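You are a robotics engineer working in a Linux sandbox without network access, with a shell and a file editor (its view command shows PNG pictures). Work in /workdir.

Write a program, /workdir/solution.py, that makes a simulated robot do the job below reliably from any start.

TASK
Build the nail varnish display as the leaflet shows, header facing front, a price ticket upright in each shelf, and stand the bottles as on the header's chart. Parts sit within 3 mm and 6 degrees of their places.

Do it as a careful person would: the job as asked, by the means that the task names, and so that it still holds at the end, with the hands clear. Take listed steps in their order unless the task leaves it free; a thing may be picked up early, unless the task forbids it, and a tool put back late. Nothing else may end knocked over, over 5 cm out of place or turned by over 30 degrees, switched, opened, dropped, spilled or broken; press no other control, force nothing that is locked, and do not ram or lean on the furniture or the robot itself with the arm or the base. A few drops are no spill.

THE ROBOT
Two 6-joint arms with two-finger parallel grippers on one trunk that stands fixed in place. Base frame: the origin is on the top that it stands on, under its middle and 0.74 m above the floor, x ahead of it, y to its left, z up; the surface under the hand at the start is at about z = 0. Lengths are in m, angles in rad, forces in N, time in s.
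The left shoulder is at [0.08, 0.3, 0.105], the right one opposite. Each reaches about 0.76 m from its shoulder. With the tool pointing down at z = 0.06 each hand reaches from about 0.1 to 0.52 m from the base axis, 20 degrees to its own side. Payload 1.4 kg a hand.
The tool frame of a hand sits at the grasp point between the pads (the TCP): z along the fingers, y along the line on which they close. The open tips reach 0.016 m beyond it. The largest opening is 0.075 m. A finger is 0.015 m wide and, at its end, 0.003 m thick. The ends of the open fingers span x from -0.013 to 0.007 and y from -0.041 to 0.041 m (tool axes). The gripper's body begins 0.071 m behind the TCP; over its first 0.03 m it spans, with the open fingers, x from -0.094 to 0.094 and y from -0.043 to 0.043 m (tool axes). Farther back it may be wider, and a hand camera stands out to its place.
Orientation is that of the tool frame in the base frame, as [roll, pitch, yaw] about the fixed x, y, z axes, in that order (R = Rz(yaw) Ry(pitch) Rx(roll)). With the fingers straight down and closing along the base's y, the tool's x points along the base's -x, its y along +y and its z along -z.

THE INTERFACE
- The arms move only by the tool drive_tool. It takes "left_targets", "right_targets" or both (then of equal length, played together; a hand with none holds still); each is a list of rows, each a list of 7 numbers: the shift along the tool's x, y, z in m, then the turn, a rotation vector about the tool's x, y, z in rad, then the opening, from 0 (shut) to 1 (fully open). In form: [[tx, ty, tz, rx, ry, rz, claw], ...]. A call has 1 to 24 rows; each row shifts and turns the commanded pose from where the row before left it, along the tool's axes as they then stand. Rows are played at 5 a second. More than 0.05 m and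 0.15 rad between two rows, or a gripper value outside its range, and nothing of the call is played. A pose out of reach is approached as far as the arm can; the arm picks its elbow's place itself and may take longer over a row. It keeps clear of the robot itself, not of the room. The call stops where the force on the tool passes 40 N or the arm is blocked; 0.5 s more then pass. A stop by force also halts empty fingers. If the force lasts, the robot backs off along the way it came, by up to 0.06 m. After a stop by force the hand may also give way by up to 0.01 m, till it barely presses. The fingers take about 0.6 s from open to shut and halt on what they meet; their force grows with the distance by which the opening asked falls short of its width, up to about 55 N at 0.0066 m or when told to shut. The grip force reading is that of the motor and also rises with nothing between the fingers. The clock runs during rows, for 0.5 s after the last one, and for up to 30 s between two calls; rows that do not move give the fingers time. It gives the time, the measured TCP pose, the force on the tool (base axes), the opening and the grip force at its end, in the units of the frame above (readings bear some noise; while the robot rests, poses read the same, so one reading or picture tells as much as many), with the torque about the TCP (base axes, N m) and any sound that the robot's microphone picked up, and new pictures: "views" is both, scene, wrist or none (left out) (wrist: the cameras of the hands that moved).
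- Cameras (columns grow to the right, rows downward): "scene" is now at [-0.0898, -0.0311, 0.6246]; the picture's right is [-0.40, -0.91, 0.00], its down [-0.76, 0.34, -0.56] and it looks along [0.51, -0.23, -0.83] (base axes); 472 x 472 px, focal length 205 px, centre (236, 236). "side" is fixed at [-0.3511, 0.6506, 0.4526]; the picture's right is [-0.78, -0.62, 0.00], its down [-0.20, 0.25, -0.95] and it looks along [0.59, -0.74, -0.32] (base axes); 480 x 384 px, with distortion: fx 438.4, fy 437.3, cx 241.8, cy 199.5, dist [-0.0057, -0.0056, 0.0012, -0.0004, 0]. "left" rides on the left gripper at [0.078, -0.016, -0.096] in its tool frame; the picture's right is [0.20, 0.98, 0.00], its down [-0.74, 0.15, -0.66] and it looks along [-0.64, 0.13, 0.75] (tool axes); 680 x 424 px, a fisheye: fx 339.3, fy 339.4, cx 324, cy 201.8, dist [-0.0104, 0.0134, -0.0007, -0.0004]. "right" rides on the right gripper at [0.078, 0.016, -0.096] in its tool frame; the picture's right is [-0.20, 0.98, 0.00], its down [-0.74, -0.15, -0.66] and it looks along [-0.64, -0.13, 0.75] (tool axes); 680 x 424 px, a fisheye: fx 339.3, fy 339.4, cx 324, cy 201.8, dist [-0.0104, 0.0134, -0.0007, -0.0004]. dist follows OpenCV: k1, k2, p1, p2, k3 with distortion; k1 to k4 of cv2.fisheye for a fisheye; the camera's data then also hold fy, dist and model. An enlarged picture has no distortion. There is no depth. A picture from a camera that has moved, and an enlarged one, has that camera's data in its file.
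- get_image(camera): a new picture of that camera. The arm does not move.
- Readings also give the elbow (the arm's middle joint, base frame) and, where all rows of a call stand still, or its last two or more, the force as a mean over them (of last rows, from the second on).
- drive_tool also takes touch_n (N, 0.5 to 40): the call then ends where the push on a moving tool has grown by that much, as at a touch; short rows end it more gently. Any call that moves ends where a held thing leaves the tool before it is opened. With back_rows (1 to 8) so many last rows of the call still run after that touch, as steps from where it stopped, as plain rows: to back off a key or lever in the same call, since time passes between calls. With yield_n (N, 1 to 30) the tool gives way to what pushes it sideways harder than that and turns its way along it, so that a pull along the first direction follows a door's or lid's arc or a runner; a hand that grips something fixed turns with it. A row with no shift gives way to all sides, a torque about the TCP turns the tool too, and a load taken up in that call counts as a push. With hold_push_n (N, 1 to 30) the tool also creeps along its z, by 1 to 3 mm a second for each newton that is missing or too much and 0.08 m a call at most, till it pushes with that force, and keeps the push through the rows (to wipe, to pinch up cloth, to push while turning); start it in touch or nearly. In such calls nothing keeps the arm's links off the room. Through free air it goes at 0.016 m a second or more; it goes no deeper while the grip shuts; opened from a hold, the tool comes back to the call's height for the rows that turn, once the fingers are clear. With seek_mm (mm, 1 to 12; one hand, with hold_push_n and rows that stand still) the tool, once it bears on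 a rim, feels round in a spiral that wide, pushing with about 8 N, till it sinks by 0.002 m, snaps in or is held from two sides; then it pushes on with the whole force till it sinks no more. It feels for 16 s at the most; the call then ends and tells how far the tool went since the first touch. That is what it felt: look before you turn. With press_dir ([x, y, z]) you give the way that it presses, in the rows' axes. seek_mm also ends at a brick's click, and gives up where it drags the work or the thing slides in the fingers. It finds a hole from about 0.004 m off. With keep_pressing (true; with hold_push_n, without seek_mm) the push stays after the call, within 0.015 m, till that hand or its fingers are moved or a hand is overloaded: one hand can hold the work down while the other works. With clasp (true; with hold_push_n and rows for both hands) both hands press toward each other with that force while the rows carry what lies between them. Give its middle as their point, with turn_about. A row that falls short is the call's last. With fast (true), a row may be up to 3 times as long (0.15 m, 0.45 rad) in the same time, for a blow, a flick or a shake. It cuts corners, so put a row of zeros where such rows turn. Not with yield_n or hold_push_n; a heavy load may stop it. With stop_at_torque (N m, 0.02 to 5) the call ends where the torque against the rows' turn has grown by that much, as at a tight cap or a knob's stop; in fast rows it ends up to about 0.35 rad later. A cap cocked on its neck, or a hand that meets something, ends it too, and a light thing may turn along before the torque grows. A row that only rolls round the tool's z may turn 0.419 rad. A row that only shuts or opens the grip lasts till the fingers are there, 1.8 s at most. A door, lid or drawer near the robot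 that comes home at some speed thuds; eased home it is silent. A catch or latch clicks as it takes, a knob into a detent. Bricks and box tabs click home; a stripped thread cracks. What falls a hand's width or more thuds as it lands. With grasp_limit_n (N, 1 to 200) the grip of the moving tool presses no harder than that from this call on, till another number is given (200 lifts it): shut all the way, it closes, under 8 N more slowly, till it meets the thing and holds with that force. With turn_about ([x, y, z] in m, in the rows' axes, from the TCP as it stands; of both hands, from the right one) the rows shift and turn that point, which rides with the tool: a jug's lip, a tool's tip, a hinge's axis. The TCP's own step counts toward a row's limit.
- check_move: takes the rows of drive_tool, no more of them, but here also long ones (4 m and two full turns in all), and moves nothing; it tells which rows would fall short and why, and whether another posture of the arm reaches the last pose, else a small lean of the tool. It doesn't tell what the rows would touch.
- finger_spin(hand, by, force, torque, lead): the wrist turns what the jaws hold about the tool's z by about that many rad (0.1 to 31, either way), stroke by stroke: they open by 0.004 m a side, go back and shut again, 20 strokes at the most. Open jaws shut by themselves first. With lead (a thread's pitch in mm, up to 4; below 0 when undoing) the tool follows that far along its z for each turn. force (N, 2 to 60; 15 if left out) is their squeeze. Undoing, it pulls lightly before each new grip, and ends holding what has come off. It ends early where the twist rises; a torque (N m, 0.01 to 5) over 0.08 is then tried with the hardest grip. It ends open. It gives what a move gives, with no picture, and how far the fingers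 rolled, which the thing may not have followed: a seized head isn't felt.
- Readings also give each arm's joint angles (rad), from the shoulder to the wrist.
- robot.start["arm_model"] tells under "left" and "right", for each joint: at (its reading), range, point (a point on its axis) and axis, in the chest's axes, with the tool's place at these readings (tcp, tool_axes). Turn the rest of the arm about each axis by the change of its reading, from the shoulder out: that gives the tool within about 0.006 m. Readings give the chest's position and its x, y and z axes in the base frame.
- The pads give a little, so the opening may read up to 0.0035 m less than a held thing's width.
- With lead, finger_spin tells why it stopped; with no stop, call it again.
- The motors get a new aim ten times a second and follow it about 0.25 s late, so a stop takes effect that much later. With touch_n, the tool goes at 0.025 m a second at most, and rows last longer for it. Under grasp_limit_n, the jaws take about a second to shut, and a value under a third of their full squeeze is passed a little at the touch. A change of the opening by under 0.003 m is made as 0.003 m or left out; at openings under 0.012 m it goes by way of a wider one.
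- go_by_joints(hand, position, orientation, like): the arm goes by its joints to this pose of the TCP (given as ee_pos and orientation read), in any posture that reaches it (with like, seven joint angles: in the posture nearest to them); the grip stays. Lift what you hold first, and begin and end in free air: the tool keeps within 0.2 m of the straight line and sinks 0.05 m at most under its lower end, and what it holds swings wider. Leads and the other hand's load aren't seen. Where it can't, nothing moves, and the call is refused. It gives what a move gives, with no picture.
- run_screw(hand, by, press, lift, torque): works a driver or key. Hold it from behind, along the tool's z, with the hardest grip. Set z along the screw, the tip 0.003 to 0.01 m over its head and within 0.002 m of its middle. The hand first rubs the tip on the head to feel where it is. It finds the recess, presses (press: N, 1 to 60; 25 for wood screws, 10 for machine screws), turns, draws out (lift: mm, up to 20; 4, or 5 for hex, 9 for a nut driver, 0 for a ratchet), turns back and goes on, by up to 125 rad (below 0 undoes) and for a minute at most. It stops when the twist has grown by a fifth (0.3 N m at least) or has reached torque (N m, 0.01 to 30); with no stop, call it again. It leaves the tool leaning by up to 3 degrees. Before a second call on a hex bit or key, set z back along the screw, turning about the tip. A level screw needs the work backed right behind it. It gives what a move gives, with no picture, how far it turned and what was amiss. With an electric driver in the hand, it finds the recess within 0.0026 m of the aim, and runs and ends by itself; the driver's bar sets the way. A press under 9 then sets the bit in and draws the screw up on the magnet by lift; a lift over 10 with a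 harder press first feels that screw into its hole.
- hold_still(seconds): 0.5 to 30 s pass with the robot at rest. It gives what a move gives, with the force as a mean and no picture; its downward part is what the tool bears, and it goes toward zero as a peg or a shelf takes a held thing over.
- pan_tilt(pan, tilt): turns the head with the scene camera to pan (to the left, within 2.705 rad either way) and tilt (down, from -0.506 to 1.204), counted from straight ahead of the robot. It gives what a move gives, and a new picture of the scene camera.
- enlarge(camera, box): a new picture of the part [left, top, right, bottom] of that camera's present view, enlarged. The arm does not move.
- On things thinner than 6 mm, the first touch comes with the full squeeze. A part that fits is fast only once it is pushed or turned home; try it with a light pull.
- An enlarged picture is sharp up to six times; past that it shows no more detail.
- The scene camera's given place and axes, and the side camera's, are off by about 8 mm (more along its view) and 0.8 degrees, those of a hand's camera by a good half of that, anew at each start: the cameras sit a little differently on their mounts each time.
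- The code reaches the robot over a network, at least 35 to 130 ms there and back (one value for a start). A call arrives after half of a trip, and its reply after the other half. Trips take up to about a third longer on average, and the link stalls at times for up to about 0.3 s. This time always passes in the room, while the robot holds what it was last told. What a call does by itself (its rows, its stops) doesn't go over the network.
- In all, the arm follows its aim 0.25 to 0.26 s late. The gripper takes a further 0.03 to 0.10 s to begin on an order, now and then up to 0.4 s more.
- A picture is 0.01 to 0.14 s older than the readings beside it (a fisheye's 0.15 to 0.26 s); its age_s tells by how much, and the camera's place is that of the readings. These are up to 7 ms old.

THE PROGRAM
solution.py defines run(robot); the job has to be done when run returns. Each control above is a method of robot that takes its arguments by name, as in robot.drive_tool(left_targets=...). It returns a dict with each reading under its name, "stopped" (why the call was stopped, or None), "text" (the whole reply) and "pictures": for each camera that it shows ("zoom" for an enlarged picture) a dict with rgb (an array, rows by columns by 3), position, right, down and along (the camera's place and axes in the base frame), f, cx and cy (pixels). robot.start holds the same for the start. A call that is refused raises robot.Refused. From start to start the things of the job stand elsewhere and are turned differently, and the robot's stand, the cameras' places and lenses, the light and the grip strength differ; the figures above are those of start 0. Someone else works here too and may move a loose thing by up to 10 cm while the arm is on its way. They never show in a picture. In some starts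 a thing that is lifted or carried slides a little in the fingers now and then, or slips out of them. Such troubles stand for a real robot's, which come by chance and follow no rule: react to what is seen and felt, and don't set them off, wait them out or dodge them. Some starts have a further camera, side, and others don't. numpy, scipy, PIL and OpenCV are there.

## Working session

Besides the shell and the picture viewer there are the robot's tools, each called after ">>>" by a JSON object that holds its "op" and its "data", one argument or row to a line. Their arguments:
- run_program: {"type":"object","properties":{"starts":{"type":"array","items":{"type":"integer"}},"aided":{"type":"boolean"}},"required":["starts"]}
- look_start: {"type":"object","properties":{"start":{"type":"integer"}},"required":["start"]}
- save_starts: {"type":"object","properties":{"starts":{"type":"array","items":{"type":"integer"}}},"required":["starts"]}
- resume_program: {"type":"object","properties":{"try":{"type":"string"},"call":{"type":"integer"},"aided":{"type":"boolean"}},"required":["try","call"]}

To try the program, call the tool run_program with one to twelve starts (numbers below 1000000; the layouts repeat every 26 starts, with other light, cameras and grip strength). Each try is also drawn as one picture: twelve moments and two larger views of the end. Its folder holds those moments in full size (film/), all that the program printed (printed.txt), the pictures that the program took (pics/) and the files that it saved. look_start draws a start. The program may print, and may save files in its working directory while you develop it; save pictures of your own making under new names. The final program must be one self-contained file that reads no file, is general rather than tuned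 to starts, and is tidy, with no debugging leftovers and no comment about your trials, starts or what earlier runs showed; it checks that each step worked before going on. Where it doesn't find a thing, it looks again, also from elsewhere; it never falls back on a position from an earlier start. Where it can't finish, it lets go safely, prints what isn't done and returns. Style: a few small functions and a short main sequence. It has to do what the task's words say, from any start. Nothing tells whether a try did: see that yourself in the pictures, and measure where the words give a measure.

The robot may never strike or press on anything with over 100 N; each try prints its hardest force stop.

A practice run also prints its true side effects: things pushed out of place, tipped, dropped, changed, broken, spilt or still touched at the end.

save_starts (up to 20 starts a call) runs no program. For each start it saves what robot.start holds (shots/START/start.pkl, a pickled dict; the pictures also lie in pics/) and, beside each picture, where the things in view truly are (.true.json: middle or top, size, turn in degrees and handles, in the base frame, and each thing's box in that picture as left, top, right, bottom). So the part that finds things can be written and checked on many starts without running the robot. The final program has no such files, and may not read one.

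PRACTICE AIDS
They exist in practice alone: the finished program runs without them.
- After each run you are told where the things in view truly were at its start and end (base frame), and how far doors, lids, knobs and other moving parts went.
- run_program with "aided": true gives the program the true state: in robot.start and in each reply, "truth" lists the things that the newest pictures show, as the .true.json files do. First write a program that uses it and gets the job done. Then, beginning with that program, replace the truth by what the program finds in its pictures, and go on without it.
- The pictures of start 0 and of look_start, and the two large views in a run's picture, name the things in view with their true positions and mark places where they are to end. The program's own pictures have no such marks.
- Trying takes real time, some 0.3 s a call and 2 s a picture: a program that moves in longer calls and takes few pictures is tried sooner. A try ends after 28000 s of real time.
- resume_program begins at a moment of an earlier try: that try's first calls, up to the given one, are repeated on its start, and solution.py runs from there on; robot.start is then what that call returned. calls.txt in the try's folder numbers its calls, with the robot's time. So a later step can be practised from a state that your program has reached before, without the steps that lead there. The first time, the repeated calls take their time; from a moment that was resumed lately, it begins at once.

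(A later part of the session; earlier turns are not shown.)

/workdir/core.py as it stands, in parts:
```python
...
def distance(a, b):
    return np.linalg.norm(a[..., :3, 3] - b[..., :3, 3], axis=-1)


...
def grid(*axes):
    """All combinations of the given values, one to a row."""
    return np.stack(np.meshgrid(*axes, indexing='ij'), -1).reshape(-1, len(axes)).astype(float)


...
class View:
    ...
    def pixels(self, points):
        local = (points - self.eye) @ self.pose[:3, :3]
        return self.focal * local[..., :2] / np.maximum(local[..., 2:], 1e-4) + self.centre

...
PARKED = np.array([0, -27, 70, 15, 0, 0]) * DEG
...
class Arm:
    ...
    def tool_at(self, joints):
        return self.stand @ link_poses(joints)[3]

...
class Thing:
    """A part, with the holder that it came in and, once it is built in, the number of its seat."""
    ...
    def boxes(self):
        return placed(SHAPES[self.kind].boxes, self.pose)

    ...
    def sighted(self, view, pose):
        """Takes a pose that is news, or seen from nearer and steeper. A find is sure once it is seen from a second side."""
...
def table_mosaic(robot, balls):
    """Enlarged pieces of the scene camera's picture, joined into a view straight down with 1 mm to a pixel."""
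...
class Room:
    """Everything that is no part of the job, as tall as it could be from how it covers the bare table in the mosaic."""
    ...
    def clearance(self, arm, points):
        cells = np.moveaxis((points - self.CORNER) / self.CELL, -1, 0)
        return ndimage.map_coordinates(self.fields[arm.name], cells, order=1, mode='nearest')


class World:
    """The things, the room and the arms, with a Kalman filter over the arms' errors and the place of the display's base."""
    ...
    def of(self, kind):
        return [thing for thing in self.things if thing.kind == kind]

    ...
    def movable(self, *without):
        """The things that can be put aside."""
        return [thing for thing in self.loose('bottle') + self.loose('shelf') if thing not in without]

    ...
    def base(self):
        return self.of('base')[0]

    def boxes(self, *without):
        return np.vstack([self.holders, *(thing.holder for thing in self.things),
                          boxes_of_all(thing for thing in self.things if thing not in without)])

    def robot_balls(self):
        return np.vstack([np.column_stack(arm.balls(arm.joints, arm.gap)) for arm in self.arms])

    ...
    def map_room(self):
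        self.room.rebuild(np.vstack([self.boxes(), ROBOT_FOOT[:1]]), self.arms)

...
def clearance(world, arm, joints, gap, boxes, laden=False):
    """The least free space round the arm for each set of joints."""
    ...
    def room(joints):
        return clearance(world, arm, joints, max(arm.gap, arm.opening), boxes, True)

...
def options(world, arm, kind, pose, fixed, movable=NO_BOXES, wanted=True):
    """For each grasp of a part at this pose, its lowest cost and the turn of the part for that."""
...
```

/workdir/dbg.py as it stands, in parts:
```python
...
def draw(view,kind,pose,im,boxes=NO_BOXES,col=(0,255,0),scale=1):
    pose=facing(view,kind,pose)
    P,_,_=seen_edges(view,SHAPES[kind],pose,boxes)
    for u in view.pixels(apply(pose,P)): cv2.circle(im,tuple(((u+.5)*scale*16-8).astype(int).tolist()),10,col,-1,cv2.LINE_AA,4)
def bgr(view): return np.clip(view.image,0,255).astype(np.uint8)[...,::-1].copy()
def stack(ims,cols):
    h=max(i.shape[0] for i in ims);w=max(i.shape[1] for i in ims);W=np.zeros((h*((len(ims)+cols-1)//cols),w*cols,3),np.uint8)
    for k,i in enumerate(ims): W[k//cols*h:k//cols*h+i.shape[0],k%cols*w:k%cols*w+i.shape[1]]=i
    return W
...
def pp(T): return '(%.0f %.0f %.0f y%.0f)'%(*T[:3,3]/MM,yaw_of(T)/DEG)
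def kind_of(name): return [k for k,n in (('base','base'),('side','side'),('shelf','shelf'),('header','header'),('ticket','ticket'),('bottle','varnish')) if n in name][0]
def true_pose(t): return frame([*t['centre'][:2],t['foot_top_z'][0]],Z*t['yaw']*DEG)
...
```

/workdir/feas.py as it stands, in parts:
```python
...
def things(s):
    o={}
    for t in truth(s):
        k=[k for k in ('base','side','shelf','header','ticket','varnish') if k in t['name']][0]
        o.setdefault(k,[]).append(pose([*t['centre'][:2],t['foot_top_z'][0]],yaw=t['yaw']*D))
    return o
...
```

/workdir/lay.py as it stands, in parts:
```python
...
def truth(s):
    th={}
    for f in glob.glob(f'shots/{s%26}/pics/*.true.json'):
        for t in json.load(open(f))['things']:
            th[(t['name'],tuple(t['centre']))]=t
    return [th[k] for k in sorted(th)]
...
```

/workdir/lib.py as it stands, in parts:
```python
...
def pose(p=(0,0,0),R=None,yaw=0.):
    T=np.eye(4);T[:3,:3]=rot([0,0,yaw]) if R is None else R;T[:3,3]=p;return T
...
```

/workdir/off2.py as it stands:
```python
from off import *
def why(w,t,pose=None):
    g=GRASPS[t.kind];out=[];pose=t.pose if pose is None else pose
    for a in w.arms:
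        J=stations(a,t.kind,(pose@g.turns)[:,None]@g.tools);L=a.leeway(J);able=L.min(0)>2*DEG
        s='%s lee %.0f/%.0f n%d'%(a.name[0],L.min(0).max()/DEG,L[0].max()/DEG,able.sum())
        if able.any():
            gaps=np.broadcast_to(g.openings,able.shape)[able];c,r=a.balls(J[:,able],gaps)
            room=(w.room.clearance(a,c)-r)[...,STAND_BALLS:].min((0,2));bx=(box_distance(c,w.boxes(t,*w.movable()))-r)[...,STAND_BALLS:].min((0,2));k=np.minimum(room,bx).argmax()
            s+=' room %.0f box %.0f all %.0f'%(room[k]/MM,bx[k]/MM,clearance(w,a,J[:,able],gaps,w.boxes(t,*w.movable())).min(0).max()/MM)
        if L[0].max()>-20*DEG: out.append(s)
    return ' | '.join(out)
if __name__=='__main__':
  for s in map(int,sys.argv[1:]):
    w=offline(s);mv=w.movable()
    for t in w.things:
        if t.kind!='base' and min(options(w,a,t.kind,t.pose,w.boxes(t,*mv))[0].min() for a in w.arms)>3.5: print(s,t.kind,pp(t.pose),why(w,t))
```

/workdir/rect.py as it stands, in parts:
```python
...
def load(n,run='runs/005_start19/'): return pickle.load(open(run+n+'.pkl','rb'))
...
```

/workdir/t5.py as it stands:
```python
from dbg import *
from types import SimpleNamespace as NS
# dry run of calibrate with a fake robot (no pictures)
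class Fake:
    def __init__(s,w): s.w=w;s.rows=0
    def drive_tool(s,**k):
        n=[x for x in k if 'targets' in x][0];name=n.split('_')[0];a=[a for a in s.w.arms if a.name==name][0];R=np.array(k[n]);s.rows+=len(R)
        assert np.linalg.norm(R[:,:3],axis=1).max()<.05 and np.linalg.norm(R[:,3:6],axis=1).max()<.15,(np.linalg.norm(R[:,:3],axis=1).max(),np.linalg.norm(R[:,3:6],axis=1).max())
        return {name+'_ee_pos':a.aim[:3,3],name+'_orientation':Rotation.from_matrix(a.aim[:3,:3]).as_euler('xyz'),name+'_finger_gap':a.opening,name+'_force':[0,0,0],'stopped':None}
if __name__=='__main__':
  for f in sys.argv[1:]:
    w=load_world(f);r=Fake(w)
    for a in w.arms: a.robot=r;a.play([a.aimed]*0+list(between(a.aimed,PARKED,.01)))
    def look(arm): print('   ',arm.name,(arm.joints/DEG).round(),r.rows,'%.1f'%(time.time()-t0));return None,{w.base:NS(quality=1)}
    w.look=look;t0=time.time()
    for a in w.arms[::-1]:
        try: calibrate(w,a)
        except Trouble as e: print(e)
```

>>> {"op": "run_program", "data": {
  "starts": [14,22,10,8],
  "aided": true
}}

```text
start 14: the program ran to its end; ended at 37 s after 16 calls; force stops 0; side effects: none; picture: runs/017_start14/film.png
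truly, at the start (base frame, m): black display base middle [0.375, -0.329, 0.013], turned -178.0 degrees; purple stepped side middle [0.418, -0.464, 0.062], turned -87.0 degrees; purple stepped side middle [0.421, -0.52, 0.062], turned -87.0 degrees; white shelf bar middle [0.193, -0.16, 0.008], turned -153.0 degrees; white shelf bar middle [0.339, -0.093, 0.008], turned -92.0 degrees; white shelf bar middle [0.408, 0.024, 0.008], turned 86.0 degrees; pink header card middle [0.545, -0.165, 0.074], turned -56.0 degrees; yellow price ticket middle [0.398, -0.61, 0.023], turned -116.0 degrees; yellow price ticket middle [0.443, -0.632, 0.023], turned -116.0 degrees; yellow price ticket middle [0.488, -0.654, 0.023], turned -116.0 degrees; red nail varnish middle [0.304, -0.57, 0.033], turned -170.0 degrees; pink nail varnish middle [0.113, -0.498, 0.033], turned -96.0 degrees; orange nail varnish middle [0.125, -0.668, 0.033], turned 103.0 degrees; yellow nail varnish middle [0.184, -0.364, 0.033], turned -96.0 degrees; green nail varnish middle [0.258, -0.449, 0.033], turned -95.0 degrees; teal nail varnish middle [0.262, -0.557, 0.033], turned -85.0 degrees
truly, at the end (base frame, m): black display base middle [0.375, -0.329, 0.013], turned -178.0 degrees; purple stepped side middle [0.418, -0.464, 0.062], turned -87.0 degrees; purple stepped side middle [0.421, -0.52, 0.062], turned -87.0 degrees; white shelf bar middle [0.193, -0.16, 0.008], turned -153.0 degrees; white shelf bar middle [0.339, -0.093, 0.008], turned -92.0 degrees; white shelf bar middle [0.408, 0.024, 0.008], turned 86.0 degrees; pink header card middle [0.545, -0.165, 0.074], turned -56.0 degrees; yellow price ticket middle [0.398, -0.61, 0.023], turned -116.0 degrees; yellow price ticket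 middle [0.443, -0.632, 0.023], turned -116.0 degrees; yellow price ticket middle [0.488, -0.654, 0.023], turned -116.0 degrees; red nail varnish middle [0.304, -0.57, 0.033], turned -170.0 degrees; yellow nail varnish middle [0.184, -0.364, 0.033], turned -96.0 degrees; green nail varnish middle [0.258, -0.449, 0.033], turned -95.0 degrees; teal nail varnish middle [0.262, -0.557, 0.033], turned -85.0 degrees; blue nail varnish middle [0.227, -0.625, 0.033], turned 160.0 degrees; purple nail varnish middle [0.191, -0.435, 0.033], turned -124.0 degrees

start 22: the program ran to its end; ended at 38 s after 15 calls; force stops 0; side effects: none; picture: runs/017_start22/film.png
truly, at the start (base frame, m): black display base middle [0.393, -0.317, 0.013], turned -176.0 degrees; purple stepped side middle [0.434, -0.456, 0.062], turned -95.0 degrees; purple stepped side middle [0.429, -0.512, 0.062], turned -95.0 degrees; white shelf bar middle [0.113, -0.101, 0.008], turned -67.0 degrees; white shelf bar middle [0.373, -0.087, 0.008], turned -87.0 degrees; white shelf bar middle [0.58, -0.079, 0.008], turned 88.0 degrees; pink header card middle [0.512, -0.064, 0.074], turned -86.0 degrees; yellow price ticket middle [0.383, -0.636, 0.023], turned -126.0 degrees; yellow price ticket middle [0.423, -0.665, 0.023], turned -126.0 degrees; yellow price ticket middle [0.464, -0.694, 0.023], turned -126.0 degrees; red nail varnish middle [0.183, -0.57, 0.033], turned 27.0 degrees; pink nail varnish middle [0.107, -0.51, 0.033], turned -105.0 degrees; orange nail varnish middle [0.109, -0.636, 0.033], turned -54.0 degrees; yellow nail varnish middle [0.192, -0.419, 0.033], turned -112.0 degrees; green nail varnish middle [0.273, -0.443, 0.033], turned -110.0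 degrees; teal nail varnish middle [0.306, -0.57, 0.033], turned 154.0 degrees
truly, at the end (base frame, m): black display base middle [0.393, -0.317, 0.013], turned -176.0 degrees; purple stepped side middle [0.434, -0.456, 0.062], turned -95.0 degrees; purple stepped side middle [0.429, -0.512, 0.062], turned -95.0 degrees; white shelf bar middle [0.113, -0.101, 0.008], turned -67.0 degrees; white shelf bar middle [0.373, -0.087, 0.008], turned -87.0 degrees; white shelf bar middle [0.58, -0.079, 0.008], turned 88.0 degrees; pink header card middle [0.512, -0.064, 0.074], turned -86.0 degrees; yellow price ticket middle [0.383, -0.636, 0.023], turned -126.0 degrees; yellow price ticket middle [0.423, -0.665, 0.023], turned -126.0 degrees; red nail varnish middle [0.183, -0.57, 0.033], turned 27.0 degrees; pink nail varnish middle [0.107, -0.51, 0.033], turned -105.0 degrees; orange nail varnish middle [0.109, -0.636, 0.033], turned -54.0 degrees; yellow nail varnish middle [0.192, -0.419, 0.033], turned -112.0 degrees; green nail varnish middle [0.273, -0.443, 0.033], turned -110.0 degrees; teal nail varnish middle [0.306, -0.57, 0.033], turned 154.0 degrees; blue nail varnish middle [0.269, -0.628, 0.033], turned -115.0 degrees

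start 10: the program ran to its end; ended at 30 s after 14 calls; force stops 0; side effects: none; picture: runs/017_start10/film.png
truly, at the start (base frame, m): black display base middle [0.379, 0.096, 0.013], turned -99.0 degrees; purple stepped side middle [0.409, -0.086, 0.062], turned -87.0 degrees; purple stepped side middle [0.411, -0.142, 0.062], turned -87.0 degrees; white shelf bar middle [0.211, 0.105, 0.008], turned -102.0 degrees; white shelf bar middle [0.288, 0.311, 0.008], turned -81.0 degrees; white shelf bar middle [0.409, 0.358, 0.008], turned -89.0 degrees; pink header card middle [0.536, 0.292, 0.074], turned -90.0 degrees; yellow price ticket middle [0.405, -0.21, 0.023], turned -123.0 degrees; yellow price ticket middle [0.446, -0.237, 0.023], turned -123.0 degrees; yellow price ticket middle [0.488, -0.265, 0.023], turned -123.0 degrees; red nail varnish middle [0.196, -0.037, 0.033], turned -97.0 degrees; pink nail varnish middle [0.191, -0.123, 0.033], turned -92.0 degrees; orange nail varnish middle [0.323, -0.341, 0.033], turned -126.0 degrees; yellow nail varnish middle [0.298, -0.068, 0.033], turned -85.0 degrees; green nail varnish middle [0.242, -0.02, 0.033], turned -92.0 degrees; teal nail varnish middle [0.307, -0.197, 0.033], turned 64.0 degrees
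truly, at the end (base frame, m): black display base middle [0.379, 0.096, 0.013], turned -99.0 degrees; purple stepped side middle [0.409, -0.086, 0.062], turned -87.0 degrees; purple stepped side middle [0.411, -0.142, 0.062], turned -87.0 degrees; white shelf bar middle [0.211, 0.105, 0.008], turned -102.0 degrees; white shelf bar middle [0.288, 0.311, 0.008], turned -81.0 degrees; white shelf bar middle [0.409, 0.358, 0.008], turned -89.0 degrees; pink header card middle [0.536, 0.292, 0.074], turned -90.0 degrees; yellow price ticket middle [0.405, -0.21, 0.023], turned -123.0 degrees; yellow price ticket middle [0.446, -0.237, 0.023], turned -123.0 degrees; yellow price ticket middle [0.488, -0.265, 0.023], turned -123.0 degrees; red nail varnish middle [0.196, -0.037, 0.033], turned -97.0 degrees; pink nail varnish middle [0.191, -0.123, 0.033], turned -92.0 degrees; orange nail varnish middle [0.323, -0.341, 0.033], turned -126.0 degrees; yellow nail varnish middle [0.298, -0.068, 0.033], turned -85.0 degrees; green nail varnish middle [0.242, -0.02, 0.033], turned -92.0 degrees; teal nail varnish middle [0.307, -0.197, 0.033], turned 64.0 degrees

start 8: the program ran to its end; ended at 37 s after 15 calls; force stops 0; side effects: none; picture: runs/017_start8/film.png
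truly, at the start (base frame, m): black display base middle [0.33, -0.307, 0.013], turned -83.0 degrees; purple stepped side middle [0.439, -0.472, 0.062], turned -97.0 degrees; purple stepped side middle [0.432, -0.528, 0.062], turned -97.0 degrees; white shelf bar middle [0.126, -0.109, 0.008], turned 35.0 degrees; white shelf bar middle [0.299, -0.049, 0.008], turned -102.0 degrees; white shelf bar middle [0.392, -0.043, 0.008], turned -98.0 degrees; pink header card middle [0.544, -0.166, 0.074], turned -78.0 degrees; yellow price ticket middle [0.382, -0.636, 0.023], turned -87.0 degrees; yellow price ticket middle [0.432, -0.633, 0.023], turned -87.0 degrees; yellow price ticket middle [0.482, -0.63, 0.023], turned -87.0 degrees; red nail varnish middle [0.296, -0.559, 0.033], turned -88.0 degrees; pink nail varnish middle [0.173, -0.564, 0.033], turned -106.0 degrees; orange nail varnish middle [0.278, -0.731, 0.033], turned -75.0 degrees; yellow nail varnish middle [0.311, -0.448, 0.033], turned -110.0 degrees; green nail varnish middle [0.186, -0.382, 0.033], turned -76.0 degrees; teal nail varnish middle [0.334, -0.61, 0.033], turned -82.0 degrees
truly, at the end (base frame, m): black display base middle [0.33, -0.307, 0.013], turned -83.0 degrees; purple stepped side middle [0.439, -0.472, 0.062], turned -97.0 degrees; purple stepped side middle [0.432, -0.528, 0.062], turned -97.0 degrees; white shelf bar middle [0.126, -0.109, 0.008], turned 35.0 degrees; white shelf bar middle [0.299, -0.049, 0.008], turned -102.0 degrees; white shelf bar middle [0.392, -0.043, 0.008], turned -98.0 degrees; pink header card middle [0.544, -0.166, 0.074], turned -78.0 degrees; red nail varnish middle [0.296, -0.559, 0.033], turned -88.0 degrees; pink nail varnish middle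 [0.173, -0.564, 0.033], turned -106.0 degrees; orange nail varnish middle [0.278, -0.731, 0.033], turned -75.0 degrees; yellow nail varnish middle [0.311, -0.448, 0.033], turned -110.0 degrees; green nail varnish middle [0.186, -0.382, 0.033], turned -76.0 degrees; teal nail varnish middle [0.334, -0.61, 0.033], turned -82.0 degrees; blue nail varnish middle [0.155, -0.507, 0.033], turned -114.0 degrees; purple nail varnish middle [0.213, -0.449, 0.033], turned -89.0 degrees; black nail varnish middle [0.317, -0.513, 0.033], turned -80.0 degrees
```

```bash
cd /workdir; mkdir -p surveys; for s in 14 22 10 8; do cp runs/017_start$s/survey.pkl surveys/$s.pkl; grep -h survey runs/017_start$s/log.txt; done; cat > off.py <<'E'
"""offline world from a saved start and its truth"""
from dbg import *
from lay import truth
from t5 import Fake
from types import SimpleNamespace as NS
def offline(s):
    st=pickle.load(open('/workdir/shots/%d/start.pkl'%s,'rb'))
    r=NS(start=st);w=World(r);pic=st['pictures']['scene'];T=truth(s);name='/workdir/surveys/%d.pkl'%s
    if os.path.exists(name):
        old=pickle.load(open(name,'rb'));view=old.room.view;view.image=view.image.astype(np.float32)
        P=[true_pose(t) for t in T];A=[];B=[]
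        for t,p in zip(T,P):
            c=[o for o in old.of(kind_of(t['name'])) if distance(o.pose,p)<.022]
            if c: A.append(p[:2,3]);B.append(c[0].pose[:2,3])
        M=cv2.estimateAffinePartial2D(np.array(A),np.array(B),method=cv2.LMEDS)[0]
        for p in P: p[:2,3]=M[:,:2]@p[:2,3]+M[:,2]
        items=[(kind_of(t['name']),p) for t,p in zip(T,P)]
        items+=[('bottle',o.pose) for o in old.of('bottle') if min(distance(o.pose,p) for p in P)>.02]
    else:
        r.get_image=lambda camera:dict(pictures=dict(scene=pic));r.enlarge=lambda camera,box:dict(pictures=dict(zoom=pic))
        view=table_mosaic(r,w.robot_balls());items=[(kind_of(t['name']),true_pose(t)) for t in T]
    w.room=Room(view)
    for k,p in items:
        th=Thing(k,p,view.eye);th.sighted(view,th.levelled);th.sure=True;w.things.append(th)
    w.robot=f=Fake(w)
    for a in w.arms: a.robot=f;a.calibrated=True;a.aim=a.reading=a.tool_at(PARKED)
    w.map_room();w.site=w.base.pose
    return w
def roomview(w,z=.02):
    v=w.room.view;im=bgr(v)
    for t in w.things: draw(v,t.kind,t.pose,im,w.boxes(t))
    g=grid(np.arange(0,.75,.005),np.arange(-.95,.65,.005),[z]);c=w.room.clearance(w.arms[1],g)
    for u in v.pixels(g[abs(c)<.002]*[1,1,0]).astype(int): cv2.circle(im,tuple(u.tolist()),2,(0,0,255),-1)
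    return im
E
cat > t12.py <<'E'
from off2 import *
out=[]
for s in map(int,sys.argv[1:]):
    w=offline(s);mv=w.movable();out.append(roomview(w)[50:800,300:1600] if s!=10 else roomview(w)[50:800,0:1300])
    for t in w.things:
        if t.kind!='base' and min(options(w,a,t.kind,t.pose,w.boxes(t,*mv))[0].min() for a in w.arms)>3.5: print(s,t.kind,pp(t.pose),why(w,t))
cv2.imwrite('pics/a.png',cv2.resize(stack(out,2),None,fx=.65,fy=.65,interpolation=cv2.INTER_AREA))
E
python3 t12.py 14 22 10 8
```

```text
  44   17 c15 survey missing ['side', 'bottle']
  44   17 c14 survey missing ['side', 'shelf', 'bottle']
  36   13 c13 survey missing []
  45   17 c14 survey missing []
14 side (422 -453 6 y-87) l lee -4/-4 n0 | r lee 49/50 n18 room -11 box 8 all -11
14 side (427 -510 6 y-87) l lee -4/-4 n0 | r lee 48/50 n17 room 1 box 8 all 1
14 ticket (501 -641 6 y-116) l lee -4/-4 n0 | r lee 2/7 n2 room -47 box -1 all -47
22 ticket (449 -691 6 y-126) l lee -4/-4 n0 | r lee 1/6 n0
10 header (542 280 6 y-90) l lee -14/4 n0 | r lee 13/14 n35 room -22 box 33 all -22
8 ticket (485 -633 6 y-87) l lee -4/-4 n0 | r lee 30/32 n54 room -23 box 3 all -23
```

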